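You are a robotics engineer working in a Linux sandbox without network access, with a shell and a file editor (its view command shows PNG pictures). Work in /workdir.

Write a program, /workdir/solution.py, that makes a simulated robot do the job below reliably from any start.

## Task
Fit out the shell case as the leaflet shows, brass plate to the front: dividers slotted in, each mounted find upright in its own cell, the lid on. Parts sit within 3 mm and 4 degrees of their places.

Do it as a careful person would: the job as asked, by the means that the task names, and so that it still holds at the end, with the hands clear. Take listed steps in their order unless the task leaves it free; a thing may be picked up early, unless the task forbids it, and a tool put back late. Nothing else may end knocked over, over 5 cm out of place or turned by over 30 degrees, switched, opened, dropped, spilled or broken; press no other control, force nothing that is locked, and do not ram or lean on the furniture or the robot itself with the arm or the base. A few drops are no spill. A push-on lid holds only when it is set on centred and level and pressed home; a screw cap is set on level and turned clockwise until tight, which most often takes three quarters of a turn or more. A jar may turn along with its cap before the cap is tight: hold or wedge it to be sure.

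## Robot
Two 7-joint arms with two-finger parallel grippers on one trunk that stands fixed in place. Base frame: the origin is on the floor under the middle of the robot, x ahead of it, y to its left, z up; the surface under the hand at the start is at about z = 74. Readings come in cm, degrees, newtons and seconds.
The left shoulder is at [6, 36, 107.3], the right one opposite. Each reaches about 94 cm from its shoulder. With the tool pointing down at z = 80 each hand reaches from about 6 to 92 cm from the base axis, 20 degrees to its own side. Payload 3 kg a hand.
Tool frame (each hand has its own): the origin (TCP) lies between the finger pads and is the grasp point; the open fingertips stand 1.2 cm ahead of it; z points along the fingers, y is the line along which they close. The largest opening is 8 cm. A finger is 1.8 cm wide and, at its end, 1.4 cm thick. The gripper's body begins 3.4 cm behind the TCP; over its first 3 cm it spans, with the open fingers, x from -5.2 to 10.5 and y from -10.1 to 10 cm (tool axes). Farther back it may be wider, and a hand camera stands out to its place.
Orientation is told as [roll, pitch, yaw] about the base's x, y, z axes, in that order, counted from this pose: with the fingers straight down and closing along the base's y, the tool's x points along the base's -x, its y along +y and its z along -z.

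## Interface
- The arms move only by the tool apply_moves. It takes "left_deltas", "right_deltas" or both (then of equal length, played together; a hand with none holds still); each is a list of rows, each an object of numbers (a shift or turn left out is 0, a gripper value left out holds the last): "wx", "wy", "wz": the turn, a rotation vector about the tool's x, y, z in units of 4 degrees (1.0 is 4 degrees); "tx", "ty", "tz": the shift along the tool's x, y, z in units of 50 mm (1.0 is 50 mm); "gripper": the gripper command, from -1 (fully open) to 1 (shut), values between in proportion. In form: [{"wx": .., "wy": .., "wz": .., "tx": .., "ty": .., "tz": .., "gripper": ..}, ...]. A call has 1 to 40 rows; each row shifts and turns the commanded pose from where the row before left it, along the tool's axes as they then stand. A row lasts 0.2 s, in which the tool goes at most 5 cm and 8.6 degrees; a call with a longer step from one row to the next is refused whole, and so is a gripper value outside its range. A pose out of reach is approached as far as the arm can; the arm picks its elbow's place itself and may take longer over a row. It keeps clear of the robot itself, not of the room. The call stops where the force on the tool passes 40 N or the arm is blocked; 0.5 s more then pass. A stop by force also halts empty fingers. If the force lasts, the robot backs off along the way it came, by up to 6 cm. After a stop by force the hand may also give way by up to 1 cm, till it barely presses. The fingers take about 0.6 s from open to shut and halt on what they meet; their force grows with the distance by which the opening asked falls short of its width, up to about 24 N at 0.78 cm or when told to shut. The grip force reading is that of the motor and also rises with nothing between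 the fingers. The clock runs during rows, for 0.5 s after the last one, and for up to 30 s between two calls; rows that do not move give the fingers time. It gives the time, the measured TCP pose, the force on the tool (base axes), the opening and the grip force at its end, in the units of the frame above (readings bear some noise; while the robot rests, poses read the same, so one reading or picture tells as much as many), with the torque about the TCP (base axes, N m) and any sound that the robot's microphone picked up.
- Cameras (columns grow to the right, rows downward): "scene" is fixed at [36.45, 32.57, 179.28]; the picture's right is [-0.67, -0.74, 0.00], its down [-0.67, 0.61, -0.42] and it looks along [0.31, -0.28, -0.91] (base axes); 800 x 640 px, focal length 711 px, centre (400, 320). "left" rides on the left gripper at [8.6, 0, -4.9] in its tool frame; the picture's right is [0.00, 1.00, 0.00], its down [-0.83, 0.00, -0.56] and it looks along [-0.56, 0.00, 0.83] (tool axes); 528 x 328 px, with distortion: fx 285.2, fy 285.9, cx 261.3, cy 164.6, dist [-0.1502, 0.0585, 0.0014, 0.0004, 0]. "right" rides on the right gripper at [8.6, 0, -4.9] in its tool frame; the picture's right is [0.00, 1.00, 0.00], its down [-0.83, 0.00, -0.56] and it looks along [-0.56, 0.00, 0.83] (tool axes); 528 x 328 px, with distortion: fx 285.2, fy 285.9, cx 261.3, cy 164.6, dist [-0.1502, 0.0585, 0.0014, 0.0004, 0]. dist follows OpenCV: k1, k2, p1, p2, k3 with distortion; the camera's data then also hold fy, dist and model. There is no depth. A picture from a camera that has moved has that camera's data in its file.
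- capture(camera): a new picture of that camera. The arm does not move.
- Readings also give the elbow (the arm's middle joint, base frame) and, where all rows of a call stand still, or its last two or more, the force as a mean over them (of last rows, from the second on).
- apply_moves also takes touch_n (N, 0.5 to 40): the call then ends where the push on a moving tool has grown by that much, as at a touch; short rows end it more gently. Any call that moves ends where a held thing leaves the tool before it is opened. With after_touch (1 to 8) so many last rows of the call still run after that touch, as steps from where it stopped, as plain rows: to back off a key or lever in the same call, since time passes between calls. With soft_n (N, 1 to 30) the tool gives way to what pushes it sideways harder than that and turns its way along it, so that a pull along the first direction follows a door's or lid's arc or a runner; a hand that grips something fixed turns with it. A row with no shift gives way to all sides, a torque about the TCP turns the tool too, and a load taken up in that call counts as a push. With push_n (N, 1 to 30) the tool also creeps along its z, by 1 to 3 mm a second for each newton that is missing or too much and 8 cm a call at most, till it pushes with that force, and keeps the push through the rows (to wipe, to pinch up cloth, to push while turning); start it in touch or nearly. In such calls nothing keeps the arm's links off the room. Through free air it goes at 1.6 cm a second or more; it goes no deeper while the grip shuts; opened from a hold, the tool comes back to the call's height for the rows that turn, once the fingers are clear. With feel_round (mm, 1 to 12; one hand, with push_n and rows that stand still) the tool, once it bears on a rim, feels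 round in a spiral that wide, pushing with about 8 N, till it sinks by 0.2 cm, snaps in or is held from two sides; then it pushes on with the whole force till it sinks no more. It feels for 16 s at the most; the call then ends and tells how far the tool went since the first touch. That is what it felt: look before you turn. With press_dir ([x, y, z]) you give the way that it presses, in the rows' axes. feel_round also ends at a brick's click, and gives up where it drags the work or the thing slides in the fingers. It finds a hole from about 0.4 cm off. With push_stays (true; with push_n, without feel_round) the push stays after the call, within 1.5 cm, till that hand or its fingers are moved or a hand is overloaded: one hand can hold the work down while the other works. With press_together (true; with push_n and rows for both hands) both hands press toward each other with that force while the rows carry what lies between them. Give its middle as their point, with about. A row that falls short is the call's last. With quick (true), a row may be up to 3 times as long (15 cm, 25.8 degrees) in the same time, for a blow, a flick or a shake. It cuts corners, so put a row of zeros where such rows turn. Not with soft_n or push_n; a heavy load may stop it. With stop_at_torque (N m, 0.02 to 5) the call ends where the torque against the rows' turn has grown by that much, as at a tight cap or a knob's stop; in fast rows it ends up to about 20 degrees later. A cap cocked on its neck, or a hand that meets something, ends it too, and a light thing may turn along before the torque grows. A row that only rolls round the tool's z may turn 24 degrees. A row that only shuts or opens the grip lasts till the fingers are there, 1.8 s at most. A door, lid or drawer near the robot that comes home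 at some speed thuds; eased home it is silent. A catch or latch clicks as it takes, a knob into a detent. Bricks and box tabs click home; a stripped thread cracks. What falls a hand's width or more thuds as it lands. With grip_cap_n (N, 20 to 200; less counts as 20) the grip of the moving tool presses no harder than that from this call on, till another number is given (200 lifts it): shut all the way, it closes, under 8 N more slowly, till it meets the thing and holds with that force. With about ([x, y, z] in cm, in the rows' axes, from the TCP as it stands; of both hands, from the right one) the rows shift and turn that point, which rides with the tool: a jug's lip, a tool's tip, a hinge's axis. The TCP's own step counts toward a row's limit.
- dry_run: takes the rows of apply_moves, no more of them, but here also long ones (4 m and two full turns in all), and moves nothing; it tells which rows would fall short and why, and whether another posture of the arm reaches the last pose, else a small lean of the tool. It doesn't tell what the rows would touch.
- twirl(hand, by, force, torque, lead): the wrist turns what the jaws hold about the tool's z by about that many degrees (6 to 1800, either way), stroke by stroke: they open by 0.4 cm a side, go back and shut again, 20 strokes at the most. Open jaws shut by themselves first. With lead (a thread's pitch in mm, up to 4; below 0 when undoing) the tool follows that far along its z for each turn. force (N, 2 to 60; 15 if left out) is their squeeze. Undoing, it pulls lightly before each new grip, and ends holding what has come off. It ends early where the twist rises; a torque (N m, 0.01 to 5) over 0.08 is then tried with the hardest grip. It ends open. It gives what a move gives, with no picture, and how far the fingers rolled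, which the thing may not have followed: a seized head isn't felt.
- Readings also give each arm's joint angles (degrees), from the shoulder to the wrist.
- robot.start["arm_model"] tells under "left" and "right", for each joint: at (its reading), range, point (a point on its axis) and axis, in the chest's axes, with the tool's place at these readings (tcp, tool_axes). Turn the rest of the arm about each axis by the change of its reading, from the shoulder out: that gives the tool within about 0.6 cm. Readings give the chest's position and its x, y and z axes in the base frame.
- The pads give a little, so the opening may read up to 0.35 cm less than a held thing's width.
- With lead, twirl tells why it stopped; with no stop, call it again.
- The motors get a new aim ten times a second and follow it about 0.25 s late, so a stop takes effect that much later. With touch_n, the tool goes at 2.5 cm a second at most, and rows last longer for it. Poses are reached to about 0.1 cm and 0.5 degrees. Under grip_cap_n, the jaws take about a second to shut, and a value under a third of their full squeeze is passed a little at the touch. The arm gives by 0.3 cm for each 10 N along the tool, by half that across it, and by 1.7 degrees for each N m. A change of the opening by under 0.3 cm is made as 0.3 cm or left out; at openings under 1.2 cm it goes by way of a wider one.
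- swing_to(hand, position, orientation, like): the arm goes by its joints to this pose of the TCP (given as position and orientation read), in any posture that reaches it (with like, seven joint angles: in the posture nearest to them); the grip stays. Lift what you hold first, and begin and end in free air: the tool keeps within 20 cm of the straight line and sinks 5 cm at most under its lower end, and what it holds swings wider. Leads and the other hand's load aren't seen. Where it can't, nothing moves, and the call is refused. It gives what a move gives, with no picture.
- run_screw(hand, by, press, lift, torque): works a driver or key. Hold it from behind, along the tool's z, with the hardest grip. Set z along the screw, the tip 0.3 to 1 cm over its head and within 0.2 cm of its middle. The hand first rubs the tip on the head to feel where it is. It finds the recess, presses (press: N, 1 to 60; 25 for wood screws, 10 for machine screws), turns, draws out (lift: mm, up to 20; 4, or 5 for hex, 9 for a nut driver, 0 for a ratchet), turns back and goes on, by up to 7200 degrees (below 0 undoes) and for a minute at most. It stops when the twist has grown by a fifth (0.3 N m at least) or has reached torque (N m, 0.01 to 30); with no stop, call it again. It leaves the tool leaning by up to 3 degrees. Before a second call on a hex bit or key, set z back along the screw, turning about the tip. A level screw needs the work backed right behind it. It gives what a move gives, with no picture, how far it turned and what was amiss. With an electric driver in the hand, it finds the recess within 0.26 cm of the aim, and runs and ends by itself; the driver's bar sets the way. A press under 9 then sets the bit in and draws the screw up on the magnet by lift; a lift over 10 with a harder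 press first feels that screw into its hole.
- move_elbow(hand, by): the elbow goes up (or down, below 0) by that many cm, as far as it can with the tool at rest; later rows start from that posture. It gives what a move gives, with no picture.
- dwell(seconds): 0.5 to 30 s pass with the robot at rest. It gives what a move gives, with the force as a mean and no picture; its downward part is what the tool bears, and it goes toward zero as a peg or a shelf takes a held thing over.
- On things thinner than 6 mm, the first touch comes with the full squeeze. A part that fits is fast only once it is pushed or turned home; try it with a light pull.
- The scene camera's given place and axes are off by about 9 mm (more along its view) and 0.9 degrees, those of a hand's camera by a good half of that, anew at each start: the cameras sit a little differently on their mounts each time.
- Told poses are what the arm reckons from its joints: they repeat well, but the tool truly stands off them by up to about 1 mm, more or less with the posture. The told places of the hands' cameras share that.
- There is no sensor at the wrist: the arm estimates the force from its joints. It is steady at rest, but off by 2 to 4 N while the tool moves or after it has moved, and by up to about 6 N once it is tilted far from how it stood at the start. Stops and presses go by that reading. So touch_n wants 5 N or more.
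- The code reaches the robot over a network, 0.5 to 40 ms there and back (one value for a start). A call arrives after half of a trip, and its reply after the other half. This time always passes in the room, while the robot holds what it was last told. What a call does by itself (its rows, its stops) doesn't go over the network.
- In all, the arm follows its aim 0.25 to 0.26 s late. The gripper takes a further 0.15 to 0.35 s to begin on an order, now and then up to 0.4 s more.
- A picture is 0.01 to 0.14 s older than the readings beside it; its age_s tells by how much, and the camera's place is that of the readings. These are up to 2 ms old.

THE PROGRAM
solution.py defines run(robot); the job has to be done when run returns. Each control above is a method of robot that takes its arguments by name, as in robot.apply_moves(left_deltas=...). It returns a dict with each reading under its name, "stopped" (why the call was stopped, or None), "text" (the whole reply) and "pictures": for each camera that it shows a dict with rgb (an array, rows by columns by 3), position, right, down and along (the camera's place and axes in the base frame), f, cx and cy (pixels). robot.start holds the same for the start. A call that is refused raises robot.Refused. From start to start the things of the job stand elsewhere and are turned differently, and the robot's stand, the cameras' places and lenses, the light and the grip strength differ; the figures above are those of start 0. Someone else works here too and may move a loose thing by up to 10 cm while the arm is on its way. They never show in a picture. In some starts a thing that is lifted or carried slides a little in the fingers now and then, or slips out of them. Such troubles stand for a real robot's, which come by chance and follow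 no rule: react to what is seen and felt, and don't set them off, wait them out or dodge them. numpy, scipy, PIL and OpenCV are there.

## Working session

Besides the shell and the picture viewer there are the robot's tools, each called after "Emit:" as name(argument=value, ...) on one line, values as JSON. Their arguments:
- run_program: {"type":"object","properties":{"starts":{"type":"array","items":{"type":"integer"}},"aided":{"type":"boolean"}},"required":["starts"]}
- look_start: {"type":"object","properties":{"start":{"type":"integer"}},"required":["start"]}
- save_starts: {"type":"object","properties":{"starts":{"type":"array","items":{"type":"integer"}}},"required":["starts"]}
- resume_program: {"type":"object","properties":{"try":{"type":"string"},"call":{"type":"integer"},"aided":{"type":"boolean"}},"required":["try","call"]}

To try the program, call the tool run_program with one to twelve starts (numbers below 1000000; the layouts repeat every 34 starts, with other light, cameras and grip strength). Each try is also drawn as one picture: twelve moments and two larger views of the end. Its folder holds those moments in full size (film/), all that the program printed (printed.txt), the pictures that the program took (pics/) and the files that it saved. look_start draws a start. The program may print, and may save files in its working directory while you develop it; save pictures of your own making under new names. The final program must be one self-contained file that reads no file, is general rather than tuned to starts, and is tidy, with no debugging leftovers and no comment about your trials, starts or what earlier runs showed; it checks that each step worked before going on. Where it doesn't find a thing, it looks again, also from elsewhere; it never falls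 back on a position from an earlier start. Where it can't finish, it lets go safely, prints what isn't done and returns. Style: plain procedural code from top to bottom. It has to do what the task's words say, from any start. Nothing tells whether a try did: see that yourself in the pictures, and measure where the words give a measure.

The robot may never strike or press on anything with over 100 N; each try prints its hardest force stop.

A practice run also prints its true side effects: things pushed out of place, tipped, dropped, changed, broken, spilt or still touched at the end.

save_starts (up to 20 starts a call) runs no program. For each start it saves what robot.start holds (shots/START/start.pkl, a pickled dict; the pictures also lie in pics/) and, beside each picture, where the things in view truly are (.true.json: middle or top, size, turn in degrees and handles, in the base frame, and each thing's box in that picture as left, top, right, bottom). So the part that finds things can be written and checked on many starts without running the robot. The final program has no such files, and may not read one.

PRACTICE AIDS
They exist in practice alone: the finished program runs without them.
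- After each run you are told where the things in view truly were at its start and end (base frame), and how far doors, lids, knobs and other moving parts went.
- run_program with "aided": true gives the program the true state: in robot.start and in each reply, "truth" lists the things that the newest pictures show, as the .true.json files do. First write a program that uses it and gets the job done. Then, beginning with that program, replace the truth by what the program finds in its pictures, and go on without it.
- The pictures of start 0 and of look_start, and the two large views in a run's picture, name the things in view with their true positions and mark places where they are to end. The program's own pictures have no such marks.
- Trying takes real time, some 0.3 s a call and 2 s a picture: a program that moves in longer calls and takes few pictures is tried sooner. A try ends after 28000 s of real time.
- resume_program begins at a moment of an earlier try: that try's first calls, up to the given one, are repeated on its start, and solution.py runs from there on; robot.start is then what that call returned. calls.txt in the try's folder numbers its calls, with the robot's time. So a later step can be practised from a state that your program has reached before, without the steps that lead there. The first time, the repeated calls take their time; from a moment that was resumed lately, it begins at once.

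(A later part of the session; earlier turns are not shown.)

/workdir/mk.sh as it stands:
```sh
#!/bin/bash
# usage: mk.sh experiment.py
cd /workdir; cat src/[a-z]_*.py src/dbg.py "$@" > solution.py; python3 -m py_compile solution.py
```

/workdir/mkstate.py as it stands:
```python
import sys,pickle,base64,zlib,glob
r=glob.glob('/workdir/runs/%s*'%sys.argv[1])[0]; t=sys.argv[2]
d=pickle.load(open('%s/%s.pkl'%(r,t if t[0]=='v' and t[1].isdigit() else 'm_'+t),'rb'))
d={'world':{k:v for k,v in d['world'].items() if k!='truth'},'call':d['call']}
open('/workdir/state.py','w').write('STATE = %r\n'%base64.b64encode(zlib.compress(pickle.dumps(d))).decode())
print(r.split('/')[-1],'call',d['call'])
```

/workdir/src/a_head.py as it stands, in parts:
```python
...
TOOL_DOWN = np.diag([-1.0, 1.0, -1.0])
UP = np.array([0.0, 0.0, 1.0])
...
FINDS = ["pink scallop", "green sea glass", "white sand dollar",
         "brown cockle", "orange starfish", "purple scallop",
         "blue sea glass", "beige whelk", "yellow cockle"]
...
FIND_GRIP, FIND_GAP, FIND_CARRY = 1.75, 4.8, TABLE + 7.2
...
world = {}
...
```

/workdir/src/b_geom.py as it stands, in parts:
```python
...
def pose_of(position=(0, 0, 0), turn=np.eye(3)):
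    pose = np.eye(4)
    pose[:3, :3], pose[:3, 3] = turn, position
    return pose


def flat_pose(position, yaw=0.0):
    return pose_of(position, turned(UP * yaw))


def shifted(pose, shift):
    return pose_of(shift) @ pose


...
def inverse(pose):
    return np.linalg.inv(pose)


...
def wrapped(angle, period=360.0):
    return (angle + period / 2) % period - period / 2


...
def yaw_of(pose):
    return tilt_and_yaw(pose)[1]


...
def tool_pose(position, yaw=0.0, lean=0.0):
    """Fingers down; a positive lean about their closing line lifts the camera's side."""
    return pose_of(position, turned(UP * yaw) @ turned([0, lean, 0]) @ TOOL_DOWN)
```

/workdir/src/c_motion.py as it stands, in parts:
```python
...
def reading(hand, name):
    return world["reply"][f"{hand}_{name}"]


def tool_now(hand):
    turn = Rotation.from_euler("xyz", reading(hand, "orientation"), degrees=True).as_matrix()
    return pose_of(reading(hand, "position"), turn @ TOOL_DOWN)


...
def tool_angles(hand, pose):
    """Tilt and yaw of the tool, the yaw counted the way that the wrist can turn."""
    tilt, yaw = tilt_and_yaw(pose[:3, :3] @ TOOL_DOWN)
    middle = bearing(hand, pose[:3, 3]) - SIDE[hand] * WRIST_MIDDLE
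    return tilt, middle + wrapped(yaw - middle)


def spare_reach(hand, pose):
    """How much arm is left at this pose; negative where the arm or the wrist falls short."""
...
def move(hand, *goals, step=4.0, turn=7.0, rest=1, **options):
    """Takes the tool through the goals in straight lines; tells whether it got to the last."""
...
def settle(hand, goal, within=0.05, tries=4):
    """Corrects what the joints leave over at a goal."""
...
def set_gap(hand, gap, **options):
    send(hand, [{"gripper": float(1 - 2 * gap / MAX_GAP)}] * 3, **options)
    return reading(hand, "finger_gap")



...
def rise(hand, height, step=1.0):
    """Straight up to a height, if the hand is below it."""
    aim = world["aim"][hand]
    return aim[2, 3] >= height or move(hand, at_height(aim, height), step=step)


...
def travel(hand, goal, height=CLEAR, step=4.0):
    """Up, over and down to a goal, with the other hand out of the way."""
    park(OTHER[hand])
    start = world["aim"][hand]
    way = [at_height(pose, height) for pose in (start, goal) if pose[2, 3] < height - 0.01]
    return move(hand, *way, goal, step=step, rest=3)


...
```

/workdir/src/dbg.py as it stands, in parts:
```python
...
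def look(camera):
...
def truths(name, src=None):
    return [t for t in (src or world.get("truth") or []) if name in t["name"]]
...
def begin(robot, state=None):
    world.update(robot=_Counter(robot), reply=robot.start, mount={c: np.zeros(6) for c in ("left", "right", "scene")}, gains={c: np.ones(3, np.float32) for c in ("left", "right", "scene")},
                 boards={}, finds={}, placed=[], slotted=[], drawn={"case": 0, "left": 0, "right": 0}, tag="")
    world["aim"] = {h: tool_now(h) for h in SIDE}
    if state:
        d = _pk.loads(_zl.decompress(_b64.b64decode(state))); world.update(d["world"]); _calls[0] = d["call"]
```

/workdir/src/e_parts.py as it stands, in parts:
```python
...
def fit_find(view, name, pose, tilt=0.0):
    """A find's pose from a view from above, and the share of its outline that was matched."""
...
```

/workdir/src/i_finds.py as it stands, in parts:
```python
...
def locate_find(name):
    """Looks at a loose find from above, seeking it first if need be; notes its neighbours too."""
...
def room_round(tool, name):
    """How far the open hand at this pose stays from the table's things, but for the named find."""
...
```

```bash
cd /workdir && grep -vE "T shell|view [0-9]+$" runs/016_start0/printed.txt | cut -c1-150 | sed -n 6,135p
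```

```text
board right [72.72 -18.56 74.00 | y 0.17 t 0.00 0.00] ['pink scallop', 'green sea glass', 'white sand dollar', 'brown cockle', 'orange starfish', 'pur
MARK surveyed call 32 t=52
   measure green sea glass 16 [55.32 -14.61 74.68 | y 65.57 t 0.06 -20.03] 0.83 off 0.4
      T mounted green sea glass [55.1, -14.5, 75.4] 63.0 21
relay green sea glass right [58.20 -14.61 74.80 | y 65.57 t 0.00 0.00]
   hover 17 [0.12 -0.00 0.00 | y -0.00 t -0.00 -0.00] 0.52
      T mounted green sea glass [55.1, -14.5, 75.4] 63.0 21
   gripped right t=73 [54.77 -14.53 76.35 | y 145.59 t -0.09 -20.08] F [1.4, -1.2, 0.5] gap 3.59 23.5  
      T mounted green sea glass [55.1, -14.5, 75.4] 63.0 21
   set down right t=81 [58.15 -14.55 76.62 | y 145.80 t -0.20 -0.11] F [0.8, -1.4, 2.7] gap 3.59 24.0 stopped in row 18 (right hand): the force on the
   measure brown cockle 19 [56.91 -30.80 74.79 | y 137.60 t 0.00 0.00] 1.0 off -0.8
      T mounted brown cockle [56.9, -30.8, 75.9] 137.0 0
MARK tidied call 48 t=87
   shoved left t=106 [62.83 9.24 78.36 | y 0.10 t 0.20 0.10] F [0.3, 0.0, 0.6] gap 7.0 0.0 stopped in row 11 (left hand): the force on the tool change
case drawn [70.63 9.44 74.00 | y 0.21 t 0.00 0.00] {'case': np.float64(3.1140548886774155), 'left': 0, 'right': 0}
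   shoved left t=122 [56.97 9.41 78.33 | y 0.20 t -0.30 -0.00] F [3.6, -0.7, 1.4] gap 7.0 0.2  
case drawn [65.11 9.42 74.00 | y 0.37 t 0.00 0.00] {'case': np.float64(8.6422625071704), 'left': 0, 'right': 0}
MARK drawn call 70 t=127
   measure pink scallop 24 [68.21 -26.38 74.80 | y 0.22 t 0.00 0.00] 0.91 off -5.2
      T mounted pink scallop [68.3, -26.3, 75.8] 0.0 0
relay pink scallop right [61.69 -8.60 74.80 | y 0.22 t 0.00 0.00]
   hover 25 [0.05 0.05 0.00 | y 0.00 t 0.00 0.00] 0.5
      T mounted pink scallop [68.3, -26.3, 75.8] 0.0 0
   gripped right t=146 [68.18 -26.37 76.52 | y 0.50 t 0.30 -0.20] F [1.0, -0.7, 2.2] gap 4.0 24.6  
      T mounted pink scallop [68.3, -26.3, 75.8] 0.0 0
   set down right t=154 [61.55 -8.68 76.52 | y 0.50 t 0.30 -0.20] F [0.8, -0.7, 2.5] gap 4.0 24.1 stopped in row 18 (right hand): the force on the too
   measure pink scallop 27 [61.61 -8.76 74.81 | y 0.15 t 0.00 0.00] 0.93 off -3.2
      T mounted pink scallop [61.7, -8.7, 75.8] 0.0 0
place pink scallop left merit 0.80 yaw 38
   hover 28 [0.07 0.05 0.00 | y 0.00 t 0.00 0.00] 0.48
      T mounted pink scallop [61.7, -8.7, 75.8] 0.0 0
   gripped left t=178 [61.65 -8.67 76.55 | y 38.10 t -0.34 0.11] F [0.0, -1.3, 0.1] gap 3.67 24.3  
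      T mounted pink scallop [61.7, -8.7, 75.9] 0.0 0
      T mounted pink scallop [71.2, 16.5, 80.4] 0.0 1
   check_case 30 [0.03 -0.02 0.00 | y -0.02 t 0.00 0.00] 0.8 [0.   0.   0.11 0.02 0.01 0.  ]
   in cell True left t=192 [71.30 16.46 78.07 | y 38.40 t -0.25 0.31] F [0.8, -0.6, 0.7] gap 3.65 23.7  
      goal [71.29 16.44 78.10 | y 38.29 t -0.34 0.11]
   opened left t=193 [71.29 16.47 78.08 | y 38.40 t -0.50 -0.01] F [1.1, -0.3, 0.2] gap 4.05 0.1  
   check_case 31 [0.05 0.05 0.00 | y 0.15 t 0.00 0.00] 1.0 [0.   0.   0.06 0.01 0.01 0.  ]
RESULT pink scallop [0.06 -0.17 0.03 | y 0.85 t 0.00 0.00] 0.83
      T mounted pink scallop [71.4, 16.4, 76.2] 1.0 0
   measure green sea glass 32 [58.09 -14.67 74.81 | y 65.53 t 0.00 0.00] 0.94 off -2.4
      T mounted green sea glass [58.2, -14.6, 75.6] 65.0 0
place green sea glass left merit 0.73 yaw -142
   hover 33 [-0.00 0.02 0.00 | y -0.00 t 0.00 0.00] 0.52
      T mounted green sea glass [58.2, -14.6, 75.6] 65.0 0
   gripped left t=226 [58.10 -14.69 76.57 | y -76.60 t 0.05 -0.19] F [0.7, 0.1, -0.8] gap 3.61 23.9  
      T mounted green sea glass [58.1, -14.6, 75.6] 65.0 0
      T mounted green sea glass [71.4, 9.5, 80.1] 0.0 0
   check_case 35 [-0.13 0.07 0.00 | y -0.07 t 0.00 0.00] 0.97 [0.   0.   0.05 0.01 0.01 0.  ]
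   in cell True left t=239 [71.24 9.57 78.10 | y -141.50 t -0.42 0.05] F [-0.1, -1.0, -0.3] gap 3.61 24.2  
      goal [71.23 9.55 78.10 | y -141.70 t -0.16 -0.12]
   opened left t=240 [71.23 9.56 78.10 | y -141.50 t -0.03 -0.28] F [-0.5, -1.1, -0.3] gap 4.0 0.0  
   check_case 36 [0.05 -0.01 0.00 | y 0.13 t 0.00 0.00] 1.0 [0.   0.   0.07 0.01 0.01 0.  ]
RESULT green sea glass [-0.15 0.02 -0.02 | y -5.94 t 0.00 0.00] 0.9
      T mounted green sea glass [71.2, 9.6, 76.0] -5.0 0
   measure white sand dollar 37 [77.22 -16.63 74.79 | y 20.50 t 0.00 0.00] 1.0 off -11.1
      T mounted white sand dollar [77.3, -16.6, 75.7] 92.0 0
place white sand dollar right merit 0.63 yaw -38
   hover 38 [0.04 -0.03 0.00 | y -0.00 t 0.00 0.00] 0.62
      T mounted white sand dollar [77.3, -16.6, 75.7] 92.0 0
   gripped right t=268 [77.24 -16.63 76.56 | y -17.60 t 0.16 0.16] F [1.3, -1.7, 1.7] gap 3.61 23.4  
      T mounted white sand dollar [77.3, -16.6, 75.7] 92.0 0
      T mounted white sand dollar [71.4, 2.6, 80.3] 73.0 0
   check_case 40 [-0.04 -0.04 0.00 | y 0.05 t 0.00 0.00] 0.84 [0.   0.   0.1  0.01 0.01 0.  ]
   in cell True right t=284 [71.31 2.52 78.06 | y -37.70 t 0.34 0.12] F [1.8, 0.2, 1.5] gap 3.61 23.7  
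      goal [71.32 2.54 78.10 | y -37.50 t 0.20 0.10]
   opened right t=285 [71.29 2.54 78.04 | y -37.70 t 0.34 0.12] F [1.7, 0.1, 1.7] gap 4.0 0.0  
   check_case 41 [0.00 0.02 0.00 | y 0.02 t 0.00 0.00] 1.0 [0.   0.   0.07 0.01 0.01 0.  ]
RESULT white sand dollar [-0.03 -0.06 -0.03 | y -2.50 t 0.00 0.00] 0.94
      T mounted white sand dollar [71.4, 2.5, 76.1] 71.0 0
   measure brown cockle 42 [56.79 -30.83 74.80 | y 137.67 t 0.00 0.00] 0.98 off -0.8
      T mounted brown cockle [56.9, -30.8, 75.9] 137.0 0
place brown cockle right merit 0.66 yaw 38
   hover 43 [0.01 -0.06 0.00 | y -0.00 t 0.00 0.00] 0.67
      T mounted brown cockle [56.9, -30.8, 75.9] 137.0 0
   gripped right t=313 [56.83 -30.82 76.59 | y 175.70 t -0.10 0.01] F [0.3, -1.7, 1.4] gap 3.61 23.8  
      T mounted brown cockle [56.9, -30.8, 75.9] 137.0 0
      T mounted brown cockle [64.9, 16.4, 80.4] 0.0 0
   check_case 45 [0.11 -0.02 0.00 | y -0.04 t 0.00 0.00] 0.77 [0.   0.   0.11 0.02 0.01 0.  ]
   in cell True right t=330 [65.13 16.49 78.07 | y 38.60 t 0.09 0.20] F [1.4, -1.7, 2.8] gap 3.61 24.0  
      goal [65.11 16.46 78.10 | y 38.62 t 0.08 0.06]
   opened right t=332 [65.13 16.49 78.07 | y 38.60 t 0.09 0.20] F [1.6, -2.4, 1.8] gap 4.0 0.0  
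   check_case 46 [-0.07 0.11 0.00 | y -0.02 t 0.00 0.00] 0.93 [0.   0.   0.08 0.01 0.01 0.  ]
RESULT brown cockle [-0.15 -0.09 0.01 | y 0.30 t 0.00 0.00] 0.99
      T mounted brown cockle [65.0, 16.5, 76.3] 0.0 0
   measure orange starfish 47 [76.61 -10.00 74.79 | y -15.79 t 0.00 0.00] 0.82 off -4.5
      T mounted orange starfish [76.7, -10.0, 75.8] -17.0 0
place orange starfish right merit 0.78 yaw 38
   hover 48 [0.08 -0.01 0.00 | y -0.00 t 0.00 0.00] 0.54
      T mounted orange starfish [76.7, -10.0, 75.8] -17.0 0
   gripped right t=357 [76.67 -9.98 76.62 | y 22.00 t 0.22 -0.02] F [0.6, -1.1, 1.2] gap 3.59 23.6  
      T mounted orange starfish [76.7, -9.9, 75.8] -17.0 0
      T mounted orange starfish [65.1, 9.5, 80.3] -1.0 0
   check_case 50 [0.02 -0.05 0.00 | y 0.05 t 0.00 0.00] 0.7 [0.   0.   0.08 0.01 0.01 0.  ]
   in cell True right t=375 [65.15 9.51 77.30 | y 38.30 t 0.16 0.12] F [1.0, -1.8, 1.8] gap 3.59 23.6  
      goal [65.15 9.53 77.35 | y 38.40 t 0.22 0.05]
   opened right t=377 [65.21 9.60 77.30 | y 38.30 t 0.16 0.12] F [0.3, -1.2, 1.6] gap 3.98 0.1  
   check_case 51 [-0.02 0.03 0.00 | y -0.08 t 0.00 0.00] 0.99 [0.   0.   0.08 0.01 0.01 0.  ]
RESULT orange starfish [-0.14 -0.20 -0.01 | y -1.26 t 0.00 0.00] 0.79
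      T mounted orange starfish [65.0, 9.4, 76.2] -2.0 0
   measure purple scallop 52 [60.41 -21.12 74.79 | y 46.18 t 0.00 0.00] 0.93 off -4.7
      T mounted purple scallop [60.4, -21.1, 75.8] 46.0 0
place purple scallop left merit 0.75 yaw 142
   hover 53 [-0.05 0.12 0.00 | y -0.00 t 0.00 0.00] 0.62
      T mounted purple scallop [60.4, -21.1, 75.8] 46.0 0
   gripped left t=408 [60.30 -21.07 76.59 | y -171.90 t 0.03 -0.20] F [1.1, -0.5, -0.5] gap 3.72 24.2  
      T mounted purple scallop [60.4, -21.0, 75.8] 46.0 0
      T mounted purple scallop [65.2, 2.6, 80.4] 1.0 0
   check_case 55 [-0.03 0.04 0.00 | y 0.06 t 0.00 0.00] 0.83 [0.   0.   0.06 0.01 0.01 0.  ]
   in cell True left t=421 [65.16 2.59 78.08 | y 142.60 t 0.04 -0.28] F [-0.4, 0.4, -0.3] gap 3.72 24.0  
      goal [65.17 2.59 78.10 | y 142.51 t -0.12 -0.16]
   opened left t=422 [65.16 2.59 78.08 | y 142.60 t 0.04 -0.28] F [-0.3, 0.2, -0.3] gap 4.0 0.1  
   check_case 56 [0.02 0.00 0.00 | y -0.05 t 0.00 0.00] 0.98 [0.   0.   0.09 0.01 0.01 0.  ]
RESULT purple scallop [0.07 -0.15 -0.01 | y 1.11 t 0.00 0.00] 0.9
      T mounted purple scallop [65.3, 2.5, 76.2] 2.0 0
   measure blue sea glass 57 [75.10 -24.92 74.82 | y -21.34 t 0.00 0.00] 0.95 off -6.6
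      T mounted blue sea glass [75.2, -24.9, 75.6] -22.0 0
place blue sea glass right merit 0.78 yaw 38
   hover 58 [0.08 0.01 0.00 | y -0.00 t 0.00 0.00] 0.54
      T mounted blue sea glass [75.2, -24.9, 75.6] -22.0 0
   gripped right t=454 [75.21 -25.02 76.60 | y 16.70 t 0.23 0.28] F [0.4, -1.7, 1.1] gap 3.61 23.9  
      T mounted blue sea glass [75.2, -25.0, 75.6] -22.0 0
      T mounted blue sea glass [58.9, 16.4, 80.1] 0.0 0
   check_case 60 [0.05 -0.06 0.00 | y 0.09 t 0.00 0.00] 0.75 [0.   0.   0.07 0.01 0.02 0.  ]
   in cell True right t=471 [58.90 16.37 78.14 | y 38.60 t 0.11 0.34] F [0.6, -1.0, 1.3] gap 3.61 23.8  
      goal [58.90 16.46 78.10 | y 38.67 t 0.11 0.34]
   opened right t=472 [58.88 16.39 78.13 | y 38.60 t 0.11 0.34] F [0.7, -1.4, 1.5] gap 4.0 0.1  
   check_case 61 [-0.14 0.09 0.00 | y 0.09 t 0.00 0.00] 0.89 [0.   0.   0.06 0.01 0.01 0.  ]
RESULT blue sea glass [0.35 -0.09 -0.01 | y 168.29 t 0.00 0.00] 0.32
```

```bash
cd /workdir
python3 mkstate.py 016 drawn; cat > e8.py <<'E'
def run(robot):
    begin(robot, STATE); h="right"
    for name in ("green sea glass","white sand dollar","blue sea glass"):
        pose = locate_find(name); P = world["aim"][h].copy()
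        for grip, drop in [(1.75,0.0),(1.75,1.15),(1.75,1.15),(1.75,1.15),(1.75,0.7),(1.75,0.7),(1.75,0.7),(1.75,0.35),(1.75,0.35),(2.1,0.0),(2.1,0.6),(2.1,0.6),(2.1,0.6),(2.25,0.3),(2.25,0.3)]:
            yaw0 = tool_angles(h,P)[1]
            G = max([tool_pose(pose[:3,3]+UP*grip, yaw0+d) for d in range(-60,61,20)], key=lambda G: min(room_round(G,name),0.6)-abs(tool_angles(h,G)[1]-yaw0)/1000-9*(spare_reach(h,G)<0.5))
            set_gap(h, FIND_GAP); move(h, shifted(G,3*UP), rest=0); move(h, G, step=1, rest=3)
            gap=set_gap(h,0); A=tool_now(h)
            if drop: move(h, shifted(G,drop*UP), step=0.4, rest=2)
            B=tool_now(h)
            set_gap(h, max(gap+0.3,4.0)); move(h, shifted(G,4*UP), step=1, rest=0); move(h,P,rest=3)
            new,share = fit_find(look(h), name, pose)
            d = G[:3,:3].T @ (new[:3,3]-pose[:3,3]-(B-A)[:3,3]*(1,1,0))
            print(name[:5], grip, drop, "gap",gap, "dx %.2f dy %.2f dyaw %.1f"%(d[0],d[1],wrapped(yaw_of(new)-yaw_of(pose)-yaw_of(B@pose_of((0,0,0),TOOL_DOWN))+yaw_of(A@pose_of((0,0,0),TOOL_DOWN)))), round(share,2))
            if share<0.5: break
            pose=flat_pose([*new[:2,3],74.8],yaw_of(new)); world["finds"][name]=pose
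E
./mk.sh state.py e8.py
```

```text
016_start0 call 70
```

Emit:
resume_program(try="016_start0", call=70)

```text
start 0: the program ran to its end; ended at 570 s after 310 calls; force stops 0; side effects: none; picture: runs/017_start0/film.png
truly, at the start (base frame, cm): long divider middle [81.1, 39.0, 76.1], turned -84.0 degrees; short divider middle [82.6, -18.5, 76.1], turned -90.0 degrees; long divider middle [85.9, 39.5, 76.1], turned -84.0 degrees; short divider middle [87.4, -18.5, 76.1], turned -90.0 degrees; mounted pink scallop middle [68.3, -26.3, 75.8], turned -90.0 degrees; mounted green sea glass middle [55.1, -14.5, 75.4], turned -27.0 degrees; mounted white sand dollar middle [77.3, -16.6, 75.7], turned 2.0 degrees; mounted brown cockle middle [56.9, -30.8, 75.9], turned 47.0 degrees; mounted orange starfish middle [76.7, -10.0, 75.8], turned -107.0 degrees; mounted purple scallop middle [60.4, -21.1, 75.8], turned -44.0 degrees; mounted blue sea glass middle [75.2, -24.9, 75.6], turned -112.0 degrees; mounted beige whelk middle [68.3, -10.7, 76.1], turned -44.0 degrees; mounted yellow cockle middle [68.3, -18.5, 75.9], turned -113.0 degrees; glazed case lid middle [66.2, 37.4, 76.5], turned -84.0 degrees; mounted shell board middle [72.8, -18.5, 74.8], turned -90.0 degrees; shell case middle [73.8, 9.5, 76.3], turned -90.0 degrees
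truly, at the end (base frame, cm): long divider middle [81.1, 39.0, 76.1], turned -84.0 degrees; short divider middle [82.6, -18.5, 76.1], turned -90.0 degrees; long divider middle [85.9, 39.5, 76.1], turned -84.0 degrees; short divider middle [87.4, -18.5, 76.1], turned -90.0 degrees; mounted pink scallop middle [68.3, -26.3, 75.8], turned -90.0 degrees; mounted green sea glass middle [57.7, -16.7, 75.6], turned -28.0 degrees; mounted white sand dollar middle [76.8, -17.6, 75.7], turned 8.0 degrees; mounted brown cockle middle [56.9, -30.8, 75.9], turned 47.0 degrees; mounted orange starfish middle [76.7, -10.0, 75.8], turned -107.0 degrees; mounted purple scallop middle [60.4, -21.1, 75.8], turned -44.0 degrees; mounted blue sea glass middle [76.1, -22.6, 75.6], turned -109.0 degrees; mounted beige whelk middle [68.3, -10.7, 76.1], turned -44.0 degrees; mounted yellow cockle middle [68.3, -18.5, 75.9], turned -113.0 degrees; glazed case lid middle [66.2, 37.4, 76.5], turned -84.0 degrees; mounted shell board middle [72.8, -18.5, 74.8], turned -90.0 degrees; shell case leaflet middle [103.1, 3.1, 87.3], turned -91.0 degrees
   measure green sea glass 1 [58.09 -14.65 74.81 | y 65.59 t 0.00 0.00] 0.94 off -2.4
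green 1.75 0.0 gap 3.63 dx -0.01 dy -0.08 dyaw 0.2 0.96
green 1.75 1.15 gap 3.63 dx 0.03 dy -0.12 dyaw -0.3 0.97
green 1.75 1.15 gap 3.63 dx 0.02 dy -0.15 dyaw -0.4 0.97
green 1.75 1.15 gap 3.63 dx -0.03 dy -0.17 dyaw -0.6 0.96
green 1.75 0.7 gap 3.63 dx 0.03 dy -0.16 dyaw -0.5 0.96
green 1.75 0.7 gap 3.63 dx 0.03 dy -0.17 dyaw -1.0 0.96
green 1.75 0.7 gap 3.63 dx -0.41 dy -0.00 dyaw 1.9 0.97
green 1.75 0.35 gap 3.63 dx 0.04 dy -0.19 dyaw -0.6 0.97
green 1.75 0.35 gap 3.63 dx 0.04 dy -0.12 dyaw -0.6 0.97
green 2.1 0.0 gap 3.59 dx 0.01 dy -0.16 dyaw -0.2 0.97
green 2.1 0.6 gap 3.59 dx 0.01 dy -0.11 dyaw -0.6 0.96
green 2.1 0.6 gap 3.59 dx -0.03 dy -0.14 dyaw -0.2 0.96
green 2.1 0.6 gap 3.59 dx 0.01 dy -0.17 dyaw -0.4 0.94
green 2.25 0.3 gap 3.59 dx -0.00 dy -0.12 dyaw -0.5 0.96
green 2.25 0.3 gap 3.59 dx 0.11 dy -0.32 dyaw -0.3 0.93
   measure white sand dollar 17 [77.19 -16.60 74.78 | y 19.50 t 0.00 0.00] 1.0 off -11.1
white 1.75 0.0 gap 3.63 dx -0.02 dy -0.08 dyaw 0.0 0.98
white 1.75 1.15 gap 3.65 dx -0.04 dy 0.11 dyaw 0.5 1.0
white 1.75 1.15 gap 3.65 dx -0.19 dy 0.10 dyaw 1.5 1.0
white 1.75 1.15 gap 3.65 dx 0.02 dy -0.11 dyaw -1.0 1.0
white 1.75 0.7 gap 3.63 dx 0.01 dy -0.17 dyaw 0.5 1.0
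white 1.75 0.7 gap 3.59 dx -0.05 dy -0.07 dyaw 2.4 1.0
white 1.75 0.7 gap 3.63 dx -0.05 dy 0.02 dyaw 1.0 1.0
white 1.75 0.35 gap 3.63 dx -0.03 dy -0.10 dyaw 0.5 1.0
white 1.75 0.35 gap 3.63 dx 0.05 dy -0.11 dyaw 2.0 1.0
white 2.1 0.0 gap 3.61 dx -0.00 dy -0.13 dyaw -0.5 1.0
white 2.1 0.6 gap 3.61 dx -0.04 dy -0.02 dyaw 1.5 1.0
white 2.1 0.6 gap 3.19 dx -0.03 dy -0.01 dyaw -1.9 1.0
white 2.1 0.6 gap 3.61 dx 0.02 dy -0.14 dyaw 0.5 0.98
white 2.25 0.3 gap 3.59 dx 0.02 dy -0.13 dyaw -0.5 0.98
white 2.25 0.3 gap 3.59 dx -0.00 dy -0.12 dyaw 0.0 1.0
   measure blue sea glass 34 [77.21 -21.97 74.83 | y -18.78 t 0.00 0.00] 0.92 off -9.6
blue  1.75 0.0 gap 3.65 dx 0.00 dy -0.18 dyaw 0.3 0.93
blue  1.75 1.15 gap 3.65 dx -0.06 dy -0.14 dyaw 0.1 0.96
blue  1.75 1.15 gap 3.65 dx 0.10 dy -0.45 dyaw -0.4 0.86
blue  1.75 1.15 gap 3.65 dx -0.24 dy -0.21 dyaw 70.2 0.27
```

```bash
cd /workdir && cat > e8.py <<'E'
def run(robot):
    begin(robot, STATE); h="right"
    for name in FINDS:
        pose = locate_find(name)
        gap = 2.0
        for what in ((0.3,0,0),(0,0.3,0),(0,0,8),(0,0,-5)):
            opts=[pose@tool_pose(UP*(2.8+1.2), y) for y in ((90,-90) if "whelk" in name else (0,180))]
            G=min(opts,key=lambda G: abs(tool_angles(h,G)[1]-tool_angles(h,world["aim"][h])[1])+999*(spare_reach(h,G)<0.5))
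            P = world["aim"][h].copy()
            set_gap(h,gap); travel(h,G,80); move(h, shifted(G,-2*UP), step=0.2, touch_n=7); A=tool_now(h); F=reading(h,"wrist_force")
            M = pose@flat_pose((what[0],what[1],0),what[2])@inverse(pose)
            move(h, M@world["aim"][h], step=0.1, turn=2, rest=2); B=tool_now(h); F2=reading(h,"wrist_force")
            rise(h,79.5,step=0.5); set_gap(h,8); move(h,P,rest=3)
            new,share = fit_find(look(h), name, pose)
            d=inverse(pose)@new; e=inverse(pose)@B@inverse(A)@pose
            print(name[:6], what, "tip %.2f"%(A[2,3]-76), "F",F[2],F2, "tool %.2f %.2f %.1f"%(e[0,3],e[1,3],yaw_of(e)), "find %.2f %.2f %.1f"%(d[0,3],d[1,3],yaw_of(d)), round(share,2))
            if share<0.5: break
            pose=flat_pose([*new[:2,3],74.8],yaw_of(new)); world["finds"][name]=pose
E
./mk.sh state.py e8.py
```

```text
(no output)
```

Emit:
resume_program(try="016_start0", call=70)

```text
start 0: the program ran to its end; ended at 722 s after 309 calls; force stops 0; side effects: none; picture: runs/018_start0/film.png
truly, at the start (base frame, cm): long divider middle [81.1, 39.0, 76.1], turned -84.0 degrees; short divider middle [82.6, -18.5, 76.1], turned -90.0 degrees; long divider middle [85.9, 39.5, 76.1], turned -84.0 degrees; short divider middle [87.4, -18.5, 76.1], turned -90.0 degrees; mounted pink scallop middle [68.3, -26.3, 75.8], turned -90.0 degrees; mounted green sea glass middle [55.1, -14.5, 75.4], turned -27.0 degrees; mounted white sand dollar middle [77.3, -16.6, 75.7], turned 2.0 degrees; mounted brown cockle middle [56.9, -30.8, 75.9], turned 47.0 degrees; mounted orange starfish middle [76.7, -10.0, 75.8], turned -107.0 degrees; mounted purple scallop middle [60.4, -21.1, 75.8], turned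 -44.0 degrees; mounted blue sea glass middle [75.2, -24.9, 75.6], turned -112.0 degrees; mounted beige whelk middle [68.3, -10.7, 76.1], turned -44.0 degrees; mounted yellow cockle middle [68.3, -18.5, 75.9], turned -113.0 degrees; glazed case lid middle [66.2, 37.4, 76.5], turned -84.0 degrees; mounted shell board middle [72.8, -18.5, 74.8], turned -90.0 degrees; shell case middle [73.8, 9.5, 76.3], turned -90.0 degrees
truly, at the end (base frame, cm): long divider middle [81.1, 39.0, 76.1], turned -84.0 degrees; short divider middle [82.6, -18.5, 76.1], turned -90.0 degrees; long divider middle [85.9, 39.5, 76.1], turned -84.0 degrees; short divider middle [87.4, -18.5, 76.1], turned -90.0 degrees; mounted pink scallop middle [68.5, -26.4, 75.8], turned -90.0 degrees; mounted green sea glass middle [58.2, -14.5, 75.6], turned -25.0 degrees; mounted white sand dollar middle [77.3, -16.4, 75.7], turned 1.0 degrees; mounted brown cockle middle [56.3, -31.3, 75.9], turned 49.0 degrees; mounted orange starfish middle [76.7, -10.1, 75.8], turned -107.0 degrees; mounted purple scallop middle [60.3, -20.9, 75.8], turned -43.0 degrees; mounted blue sea glass middle [75.4, -24.8, 75.6], turned -112.0 degrees; mounted beige whelk middle [62.6, -13.0, 76.1], turned -44.0 degrees; mounted yellow cockle middle [68.3, -18.5, 75.9], turned -113.0 degrees; glazed case lid middle [66.2, 37.4, 76.5], turned -84.0 degrees; mounted shell board middle [72.8, -18.5, 74.8], turned -90.0 degrees; shell case middle [65.2, 9.5, 76.3], turned -90.0 degrees
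, -0.3, 1.3] tool -0.03 0.05 8.1 find 0.03 0.08 0.7 0.95
brown  (0, 0, -5) tip 1.96 F 2.7 [1.8, -1.1, 2.0] tool -0.02 0.13 -5.1 find -0.04 0.11 -0.7 0.97
   measure orange starfish 21 [76.60 -10.02 74.81 | y -15.70 t 0.00 0.00] 0.81 off -4.5
orange (0.3, 0, 0) tip 1.73 F 2.8 [1.2, -1.2, 2.5] tool 0.25 -0.11 -0.1 find 0.03 -0.11 -0.5 0.82
orange (0, 0.3, 0) tip 1.73 F 3.0 [0.5, -1.9, 3.3] tool -0.00 0.23 -0.0 find 0.06 0.16 0.1 0.8
orange (0, 0, 8) tip 1.71 F 1.6 [1.3, 0.3, 2.1] tool -0.14 -0.08 7.8 find -0.09 -0.05 0.9 0.83
orange (0, 0, -5) tip 1.69 F 3.0 [0.6, -1.0, 2.1] tool -0.04 -0.09 -5.0 find -0.03 -0.14 -0.8 0.79
   measure purple scallop 26 [60.31 -21.11 74.80 | y 46.19 t 0.00 0.00] 0.91 off -4.6
purple (0.3, 0, 0) tip 1.93 F 2.2 [0.6, -1.0, 0.9] tool 0.23 0.02 0.0 find 0.03 0.02 0.2 0.88
purple (0, 0.3, 0) tip 1.92 F 3.2 [1.4, -2.0, 4.9] tool -0.03 0.33 0.0 find 0.02 0.12 -0.5 0.91
purple (0, 0, 8) tip 1.93 F 2.2 [1.0, -1.4, 3.9] tool 0.02 0.02 8.0 find 0.06 0.03 1.2 0.93
purple (0, 0, -5) tip 1.92 F 2.7 [0.8, -1.3, 1.0] tool 0.00 0.01 -5.0 find -0.04 0.02 -0.5 0.94
   measure blue sea glass 31 [75.13 -24.91 74.81 | y -21.34 t 0.00 0.00] 0.96 off -6.6
blue s (0.3, 0, 0) tip 1.69 F 1.4 [0.4, -1.3, 0.9] tool 0.24 -0.04 0.0 find 0.04 0.06 0.8 0.99
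blue s (0, 0.3, 0) tip 1.70 F 2.9 [0.7, -1.1, 2.0] tool -0.04 0.25 -0.0 find 0.07 0.00 -0.9 0.94
blue s (0, 0, 8) tip 1.70 F 2.2 [0.9, -0.8, 1.7] tool -0.03 0.04 8.2 find -0.01 0.03 1.0 0.97
blue s (0, 0, -5) tip 1.70 F 2.7 [2.5, -1.1, 0.4] tool -0.02 -0.06 -4.8 find 0.05 0.01 -0.2 0.95
   measure beige whelk 37 [62.64 -13.20 74.78 | y 52.69 t 0.00 0.00] 0.98 off -6.9
beige  (0.3, 0, 0) tip 1.09 F 2.6 [0.1, -1.1, 1.9] tool 0.31 -0.06 0.0 find 0.04 -0.01 0.1 0.98
beige  (0, 0.3, 0) tip 1.10 F 2.4 [0.8, -1.4, 1.9] tool 0.00 0.33 -0.0 find 0.06 0.21 -0.4 0.99
beige  (0, 0, 8) tip 1.12 F 2.3 [1.9, -1.5, 1.2] tool 0.00 -0.04 8.3 find 0.02 0.02 0.2 0.99
beige  (0, 0, -5) tip 1.10 F 7.2 [1.9, -2.7, 7.4] tool 0.01 -0.06 -5.1 find -0.06 0.01 -5.8 0.99
   measure yellow cockle 42 [68.22 -18.51 74.77 | y -22.83 t 0.00 0.00] 1.0 off -12.5
yellow (0.3, 0, 0) tip 1.92 F 3.1 [1.5, -0.1, 1.4] tool 0.21 -0.07 -0.0 find 0.01 0.00 0.1 1.0
yellow (0, 0.3, 0) tip 1.93 F 3.3 [0.9, -1.9, 3.4] tool -0.03 0.21 0.0 find -0.03 0.18 -0.1 0.99
yellow (0, 0, 8) tip 1.97 F 2.3 [1.9, -1.5, 1.5] tool -0.05 -0.05 8.1 find -0.04 -0.06 0.4 0.99
yellow (0, 0, -5) tip 1.96 F 3.0 [2.3, -1.1, 1.5] tool -0.02 0.01 -5.0 find -0.03 -0.10 -0.4 0.99
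```

```bash
cd /workdir && sed -i 's/touch_n=7); A=tool_now(h)/touch_n=7); move(h, shifted(world["aim"][h],-0.28*UP), step=0.1, rest=2); A=tool_now(h)/; s/for name in FINDS:/for name in [n for n in FINDS if "brown" not in n and "purple" not in n]:/; s/        pose = locate_find(name)$/        _p=print; globals()["print"]=lambda *a:0; pose = locate_find(name); globals()["print"]=_p/' e8.py && sed -i 's/print(name\[:6\], what, "tip %.2f"%(A\[2,3\]-76), "F",F\[2\],F2,/print(name[:4], "tip %.2f"%(A[2,3]-76), "F",F[2],F2[2],/' e8.py && ./mk.sh state.py e8.py
```

```text
(no output)
```

Emit:
resume_program(try="016_start0", call=70)

```text
start 0: the program ran to its end; ended at 577 s after 240 calls; force stops 0; side effects: none; picture: runs/019_start0/film.png
truly, at the start (base frame, cm): long divider middle [81.1, 39.0, 76.1], turned -84.0 degrees; short divider middle [82.6, -18.5, 76.1], turned -90.0 degrees; long divider middle [85.9, 39.5, 76.1], turned -84.0 degrees; short divider middle [87.4, -18.5, 76.1], turned -90.0 degrees; mounted pink scallop middle [68.3, -26.3, 75.8], turned -90.0 degrees; mounted green sea glass middle [55.1, -14.5, 75.4], turned -27.0 degrees; mounted white sand dollar middle [77.3, -16.6, 75.7], turned 2.0 degrees; mounted brown cockle middle [56.9, -30.8, 75.9], turned 47.0 degrees; mounted orange starfish middle [76.7, -10.0, 75.8], turned -107.0 degrees; mounted purple scallop middle [60.4, -21.1, 75.8], turned -44.0 degrees; mounted blue sea glass middle [75.2, -24.9, 75.6], turned -112.0 degrees; mounted beige whelk middle [68.3, -10.7, 76.1], turned -44.0 degrees; mounted yellow cockle middle [68.3, -18.5, 75.9], turned -113.0 degrees; glazed case lid middle [66.2, 37.4, 76.5], turned -84.0 degrees; mounted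 shell board middle [72.8, -18.5, 74.8], turned -90.0 degrees; shell case middle [73.8, 9.5, 76.3], turned -90.0 degrees
truly, at the end (base frame, cm): long divider middle [81.1, 39.0, 76.1], turned -84.0 degrees; short divider middle [82.7, -18.5, 76.1], turned -90.0 degrees; long divider middle [85.9, 39.5, 76.1], turned -84.0 degrees; short divider middle [87.5, -18.5, 76.1], turned -90.0 degrees; mounted pink scallop middle [68.5, -26.5, 75.8], turned -89.0 degrees; mounted green sea glass middle [60.6, -8.7, 75.6], turned -22.0 degrees; mounted white sand dollar middle [77.3, -16.3, 75.7], turned 2.0 degrees; mounted brown cockle middle [57.0, -30.8, 75.9], turned 47.0 degrees; mounted orange starfish middle [76.9, -10.0, 75.8], turned -107.0 degrees; mounted purple scallop middle [60.4, -21.1, 75.8], turned -44.0 degrees; mounted blue sea glass middle [75.9, -24.7, 75.6], turned -112.0 degrees; mounted beige whelk middle [68.5, -10.3, 76.1], turned -41.0 degrees; mounted yellow cockle middle [68.3, -18.6, 75.9], turned -114.0 degrees; glazed case lid middle [66.2, 37.4, 76.5], turned -84.0 degrees; mounted shell board middle [72.9, -18.5, 74.8], turned -90.0 degrees; shell case middle [65.2, 9.5, 76.3], turned -90.0 degrees
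pink tip 1.91 F 6.1 4.1 tool 0.30 0.00 0.0 find 0.19 -0.10 -0.3 0.94
pink tip 1.88 F 7.7 7.2 tool 0.07 0.15 -0.1 find 0.01 0.18 0.6 0.89
pink tip 1.90 F 8.3 7.6 tool 0.00 0.00 7.7 find -0.03 -0.09 0.3 0.91
pink tip 1.89 F 8.3 8.4 tool 0.00 -0.02 -5.0 find -0.05 -0.18 0.7 0.89
gree tip 1.67 F 8.7 7.4 tool 0.17 -0.10 -0.0 find -1.42 -0.47 -138.6 0.08
whit tip 1.59 F 6.4 5.4 tool 0.31 -0.02 -0.1 find 0.05 -0.04 1.5 1.0
whit tip 1.60 F 6.6 6.7 tool 0.09 0.18 -0.0 find -0.01 0.30 -1.5 1.0
whit tip 1.58 F 6.9 6.2 tool 0.04 -0.01 8.2 find 0.01 -0.01 0.5 1.0
whit tip 1.57 F 7.1 7.0 tool -0.00 0.01 -5.2 find 0.03 0.03 -1.5 1.0
oran tip 1.67 F 7.1 5.5 tool 0.27 0.03 0.0 find 0.26 0.03 -0.2 0.79
oran tip 1.70 F 7.4 7.5 tool 0.08 0.23 -0.0 find 0.03 0.20 0.2 0.82
oran tip 1.66 F 6.5 7.4 tool 0.02 -0.03 7.8 find -0.04 -0.04 0.2 0.82
oran tip 1.68 F 6.2 6.3 tool -0.00 0.03 -4.7 find -0.08 -0.13 -0.2 0.81
blue tip 1.67 F 7.4 8.0 tool 0.31 0.03 0.0 find 0.29 0.01 -0.1 0.96
blue tip 1.68 F 6.8 7.2 tool 0.07 0.19 0.0 find 0.08 0.20 0.3 0.96
blue tip 1.67 F 7.1 7.3 tool 0.09 -0.08 8.0 find 0.07 0.09 0.2 0.93
blue tip 1.67 F 6.6 6.7 tool -0.02 0.04 -4.7 find 0.03 0.07 -0.6 0.96
beig tip 1.09 F 8.4 8.2 tool 0.29 -0.05 0.0 find 0.33 -0.03 0.3 0.97
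beig tip 1.10 F 8.7 7.2 tool 0.03 0.14 -0.1 find -0.03 0.27 0.3 0.95
beig tip 1.11 F 13.3 12.6 tool 0.06 0.06 7.9 find -0.04 -0.03 8.0 0.95
beig tip 1.10 F 8.4 7.0 tool -0.01 -0.10 -5.0 find 0.06 -0.09 -5.4 0.97
yell tip 1.90 F 6.1 5.3 tool 0.20 0.05 0.1 find 0.17 0.01 -0.3 1.0
yell tip 1.91 F 6.8 6.3 tool 0.04 0.21 -0.1 find -0.02 0.14 -0.4 0.99
yell tip 1.91 F 6.7 5.6 tool -0.01 -0.03 8.1 find -0.07 -0.11 0.2 1.0
yell tip 1.89 F 7.5 8.1 tool -0.00 0.02 -4.9 find -0.06 -0.18 -0.1 1.0
```

```bash
cd /workdir && cat > e8.py <<'E'
def run(robot):
    begin(robot, STATE); h="right"
    for name in FINDS:
        _p=print; globals()["print"]=lambda *a:0; pose = locate_find(name); globals()["print"]=_p
        P = world["aim"][h].copy()
        for yaw in (38,-38,0):
            opts=[pose@tool_pose(UP*(1.3+1.2), y) for y in (yaw,yaw+180)]
            G=min(opts,key=lambda G: abs(tool_angles(h,G)[1]-tool_angles(h,world["aim"][h])[1])+999*(spare_reach(h,G)<0.5))
            set_gap(h,4.6); travel(h,shifted(G,2*UP),80); move(h, G, step=0.5, rest=2); settle(h,G)
            gap=set_gap(h,0); A=tool_now(h); F=reading(h,"wrist_force")
            ok=move(h, shifted(world["aim"][h],1.5*UP), step=0.3, rest=4); gap2=reading(h,"finger_gap"); n=look(h)["n"]; T=truths(name)
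            M = pose@flat_pose((0,0,0),5)@inverse(pose)
            move(h, M@G, step=0.3, rest=2); settle(h,M@G); B=tool_now(h)
            set_gap(h,gap+0.35); rise(h,79.5,step=0.5); set_gap(h,8); move(h,P,rest=3)
            new,share = fit_find(look(h), name, M@pose)
            d=inverse(M@pose)@new
            print(name[:6], yaw, n,"tip %.2f"%(A[2,3]-76), "F",F[2], gap, gap2, ok, T and (T[0]["centre"][2],T[0]["tilt"]), "err %.2f %.2f %.1f"%(d[0,3],d[1,3],yaw_of(d)), round(share,2))
            if share<0.5: break
            pose=flat_pose([*new[:2,3],74.8],yaw_of(new)); world["finds"][name]=pose
E
./mk.sh state.py e8.py
```

```text
(no output)
```

Emit:
resume_program(try="016_start0", call=70, aided=true)

```text
start 0: the program ran to its end; ended at 725 s after 396 calls; force stops 8, the hardest at 51 N; side effects: none; picture: runs/020_start0/film.png
truly, at the start (base frame, cm): long divider middle [81.1, 39.0, 76.1], turned -84.0 degrees; short divider middle [82.6, -18.5, 76.1], turned -90.0 degrees; long divider middle [85.9, 39.5, 76.1], turned -84.0 degrees; short divider middle [87.4, -18.5, 76.1], turned -90.0 degrees; mounted pink scallop middle [68.3, -26.3, 75.8], turned -90.0 degrees; mounted green sea glass middle [55.1, -14.5, 75.4], turned -27.0 degrees; mounted white sand dollar middle [77.3, -16.6, 75.7], turned 2.0 degrees; mounted brown cockle middle [56.9, -30.8, 75.9], turned 47.0 degrees; mounted orange starfish middle [76.7, -10.0, 75.8], turned -107.0 degrees; mounted purple scallop middle [60.4, -21.1, 75.8], turned -44.0 degrees; mounted blue sea glass middle [75.2, -24.9, 75.6], turned -112.0 degrees; mounted beige whelk middle [68.3, -10.7, 76.1], turned -44.0 degrees; mounted yellow cockle middle [68.3,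 -18.5, 75.9], turned -113.0 degrees; glazed case lid middle [66.2, 37.4, 76.5], turned -84.0 degrees; mounted shell board middle [72.8, -18.5, 74.8], turned -90.0 degrees; shell case middle [73.8, 9.5, 76.3], turned -90.0 degrees
truly, at the end (base frame, cm): long divider middle [81.1, 39.0, 76.1], turned -84.0 degrees; short divider middle [82.8, -18.4, 76.1], turned -90.0 degrees; long divider middle [85.9, 39.5, 76.1], turned -84.0 degrees; short divider middle [87.6, -18.4, 76.1], turned -90.0 degrees; mounted pink scallop middle [72.3, -26.5, 75.8], turned -172.0 degrees; mounted green sea glass middle [58.1, -14.3, 75.6], turned -6.0 degrees; mounted white sand dollar middle [76.3, -17.0, 75.7], turned 9.0 degrees; mounted brown cockle middle [57.1, -32.5, 75.6], turned 36.0 degrees; mounted orange starfish middle [77.5, -8.9, 75.8], turned -109.0 degrees; mounted purple scallop middle [61.9, -20.0, 75.8], turned -73.0 degrees; mounted blue sea glass middle [75.6, -24.6, 75.6], turned -118.0 degrees; mounted beige whelk middle [61.9, -12.3, 76.1], turned -34.0 degrees; mounted yellow cockle middle [68.6, -17.8, 75.9], turned -108.0 degrees; glazed case lid middle [66.2, 37.4, 76.5], turned -84.0 degrees; mounted shell board middle [73.0, -18.4, 74.8], turned -90.0 degrees; shell case middle [65.2, 9.5, 76.3], turned -90.0 degrees
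pink s 38 2 tip 1.62 F 5.5 3.06 0.0 False (76.4, 19) err 0.00 0.00 -96.5 0.0
green  38 5 tip 1.30 F 2.3 2.66 2.66 True (77.1, 0) err -0.09 0.06 -10.0 0.96
green  -38 7 tip 1.31 F 1.9 1.89 1.89 True (77.2, 0) err 0.26 -0.00 14.9 0.95
green  0 9 tip 1.28 F 2.0 2.93 2.93 True (77.1, 0) err 0.04 0.26 -1.0 0.93
white  38 12 tip 1.87 F 8.8 0.0 0.0 True (75.7, 0) err -0.43 -0.08 -1.0 1.0
white  -38 14 tip 1.86 F 8.0 0.0 0.0 True (75.7, 0) err -0.45 0.18 -1.5 1.0
white  0 16 tip 1.87 F 8.8 0.0 0.0 True (75.7, 0) err -0.38 0.13 -5.5 1.0
brown  38 19 tip 1.61 F 7.9 2.75 0.0 False (75.9, 2) err 0.06 -0.42 -163.3 0.18
orange 38 22 tip 2.10 F 12.4 0.0 0.0 True (75.8, 0) err 0.05 0.07 -7.6 0.83
orange -38 24 tip 2.06 F 5.0 0.0 0.0 False (75.8, 0) err 0.35 0.33 -3.4 0.79
orange 0 26 tip 2.06 F 11.4 0.0 0.0 True (75.8, 0) err -0.05 0.69 -5.8 0.81
purple 38 29 tip 1.52 F 6.9 3.04 0.0 False (75.8, 0) err -0.00 0.00 172.5 0.0
blue s 38 32 tip 1.33 F 2.1 2.05 2.05 True (77.1, 0) err 0.14 0.06 -30.0 0.97
blue s -38 34 tip 1.49 F 16.0 1.83 0.0 False (75.6, 0) err 0.08 0.38 14.3 0.93
blue s 0 36 tip 1.70 F 2.5 2.0 2.95 True (75.6, 0) err -0.23 -0.20 -5.7 0.89
beige  38 40 tip 1.66 F 8.8 1.45 1.45 True (77.5, 9) err -0.10 0.73 -34.7 0.94
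beige  -38 42 tip 1.37 F 4.9 1.5 1.5 True (77.6, 3) err 0.05 0.29 -137.7 0.31
yellow 38 45 tip 2.15 F 2.0 0.0 0.0 False (75.9, 0) err -0.21 0.50 -10.7 0.99
yellow -38 47 tip 1.62 F 6.8 2.77 0.0 False (75.9, 0) err 0.10 0.18 1.3 1.0
yellow 0 49 tip 1.31 F 2.2 3.1 3.1 True (77.4, 0) err -0.02 -0.04 -0.1 1.0
```

```bash
cd /workdir
cat > e8.py <<'E'
def run(robot):
    begin(robot, STATE); h="right"
    for name in [n for n in FINDS if "brown" not in n and "purple" not in n]:
        _p=print; globals()["print"]=lambda *a:0; pose = locate_find(name); globals()["print"]=_p
        P = world["aim"][h].copy()
        for gap,yaw,what in ((2.8,0,(0,0,6)),(3.2,0,(0,0,-6)),(3.2,0,(0.3,0,0)),(3.2,38,(0,0,6)),(3.2,-38,(0,0,-6))):
            opts=[pose@tool_pose(UP*(2.8+1.2), y) for y in (yaw,yaw+180)]
            G=min(opts,key=lambda G: abs(tool_angles(h,G)[1]-tool_angles(h,world["aim"][h])[1])+999*(spare_reach(h,G)<0.5))
            set_gap(h,gap); travel(h,G,80); settle(h,G); move(h, shifted(G,-2*UP), step=0.2, touch_n=7); move(h, shifted(world["aim"][h],-0.33*UP), step=0.1, rest=2); A=tool_now(h); F=reading(h,"wrist_force")
            M = pose@flat_pose((what[0],what[1],0),what[2])@inverse(pose)
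            move(h, M@world["aim"][h], step=0.1, turn=2, rest=2); B=tool_now(h); F2=reading(h,"wrist_force"); g=reading(h,"finger_gap")
            rise(h,79.5,step=0.5); set_gap(h,8); move(h,P,rest=3)
            v=look(h); new,share = fit_find(v, name, pose)
            d=inverse(pose)@new; e=inverse(pose)@B@inverse(A)@pose
            print(name[:4], v["n"],gap,yaw, "tip %.2f"%(A[2,3]-76), "F",F2[2],g, "tool %.2f %.2f %.1f"%(e[0,3],e[1,3],yaw_of(e)), "find %.2f %.2f %.1f"%(d[0,3],d[1,3],yaw_of(d)), round(share,2))
            if share<0.5: break
            pose=flat_pose([*new[:2,3],74.8],yaw_of(new)); world["finds"][name]=pose
E
./mk.sh state.py e8.py
```

```text
(no output)
```

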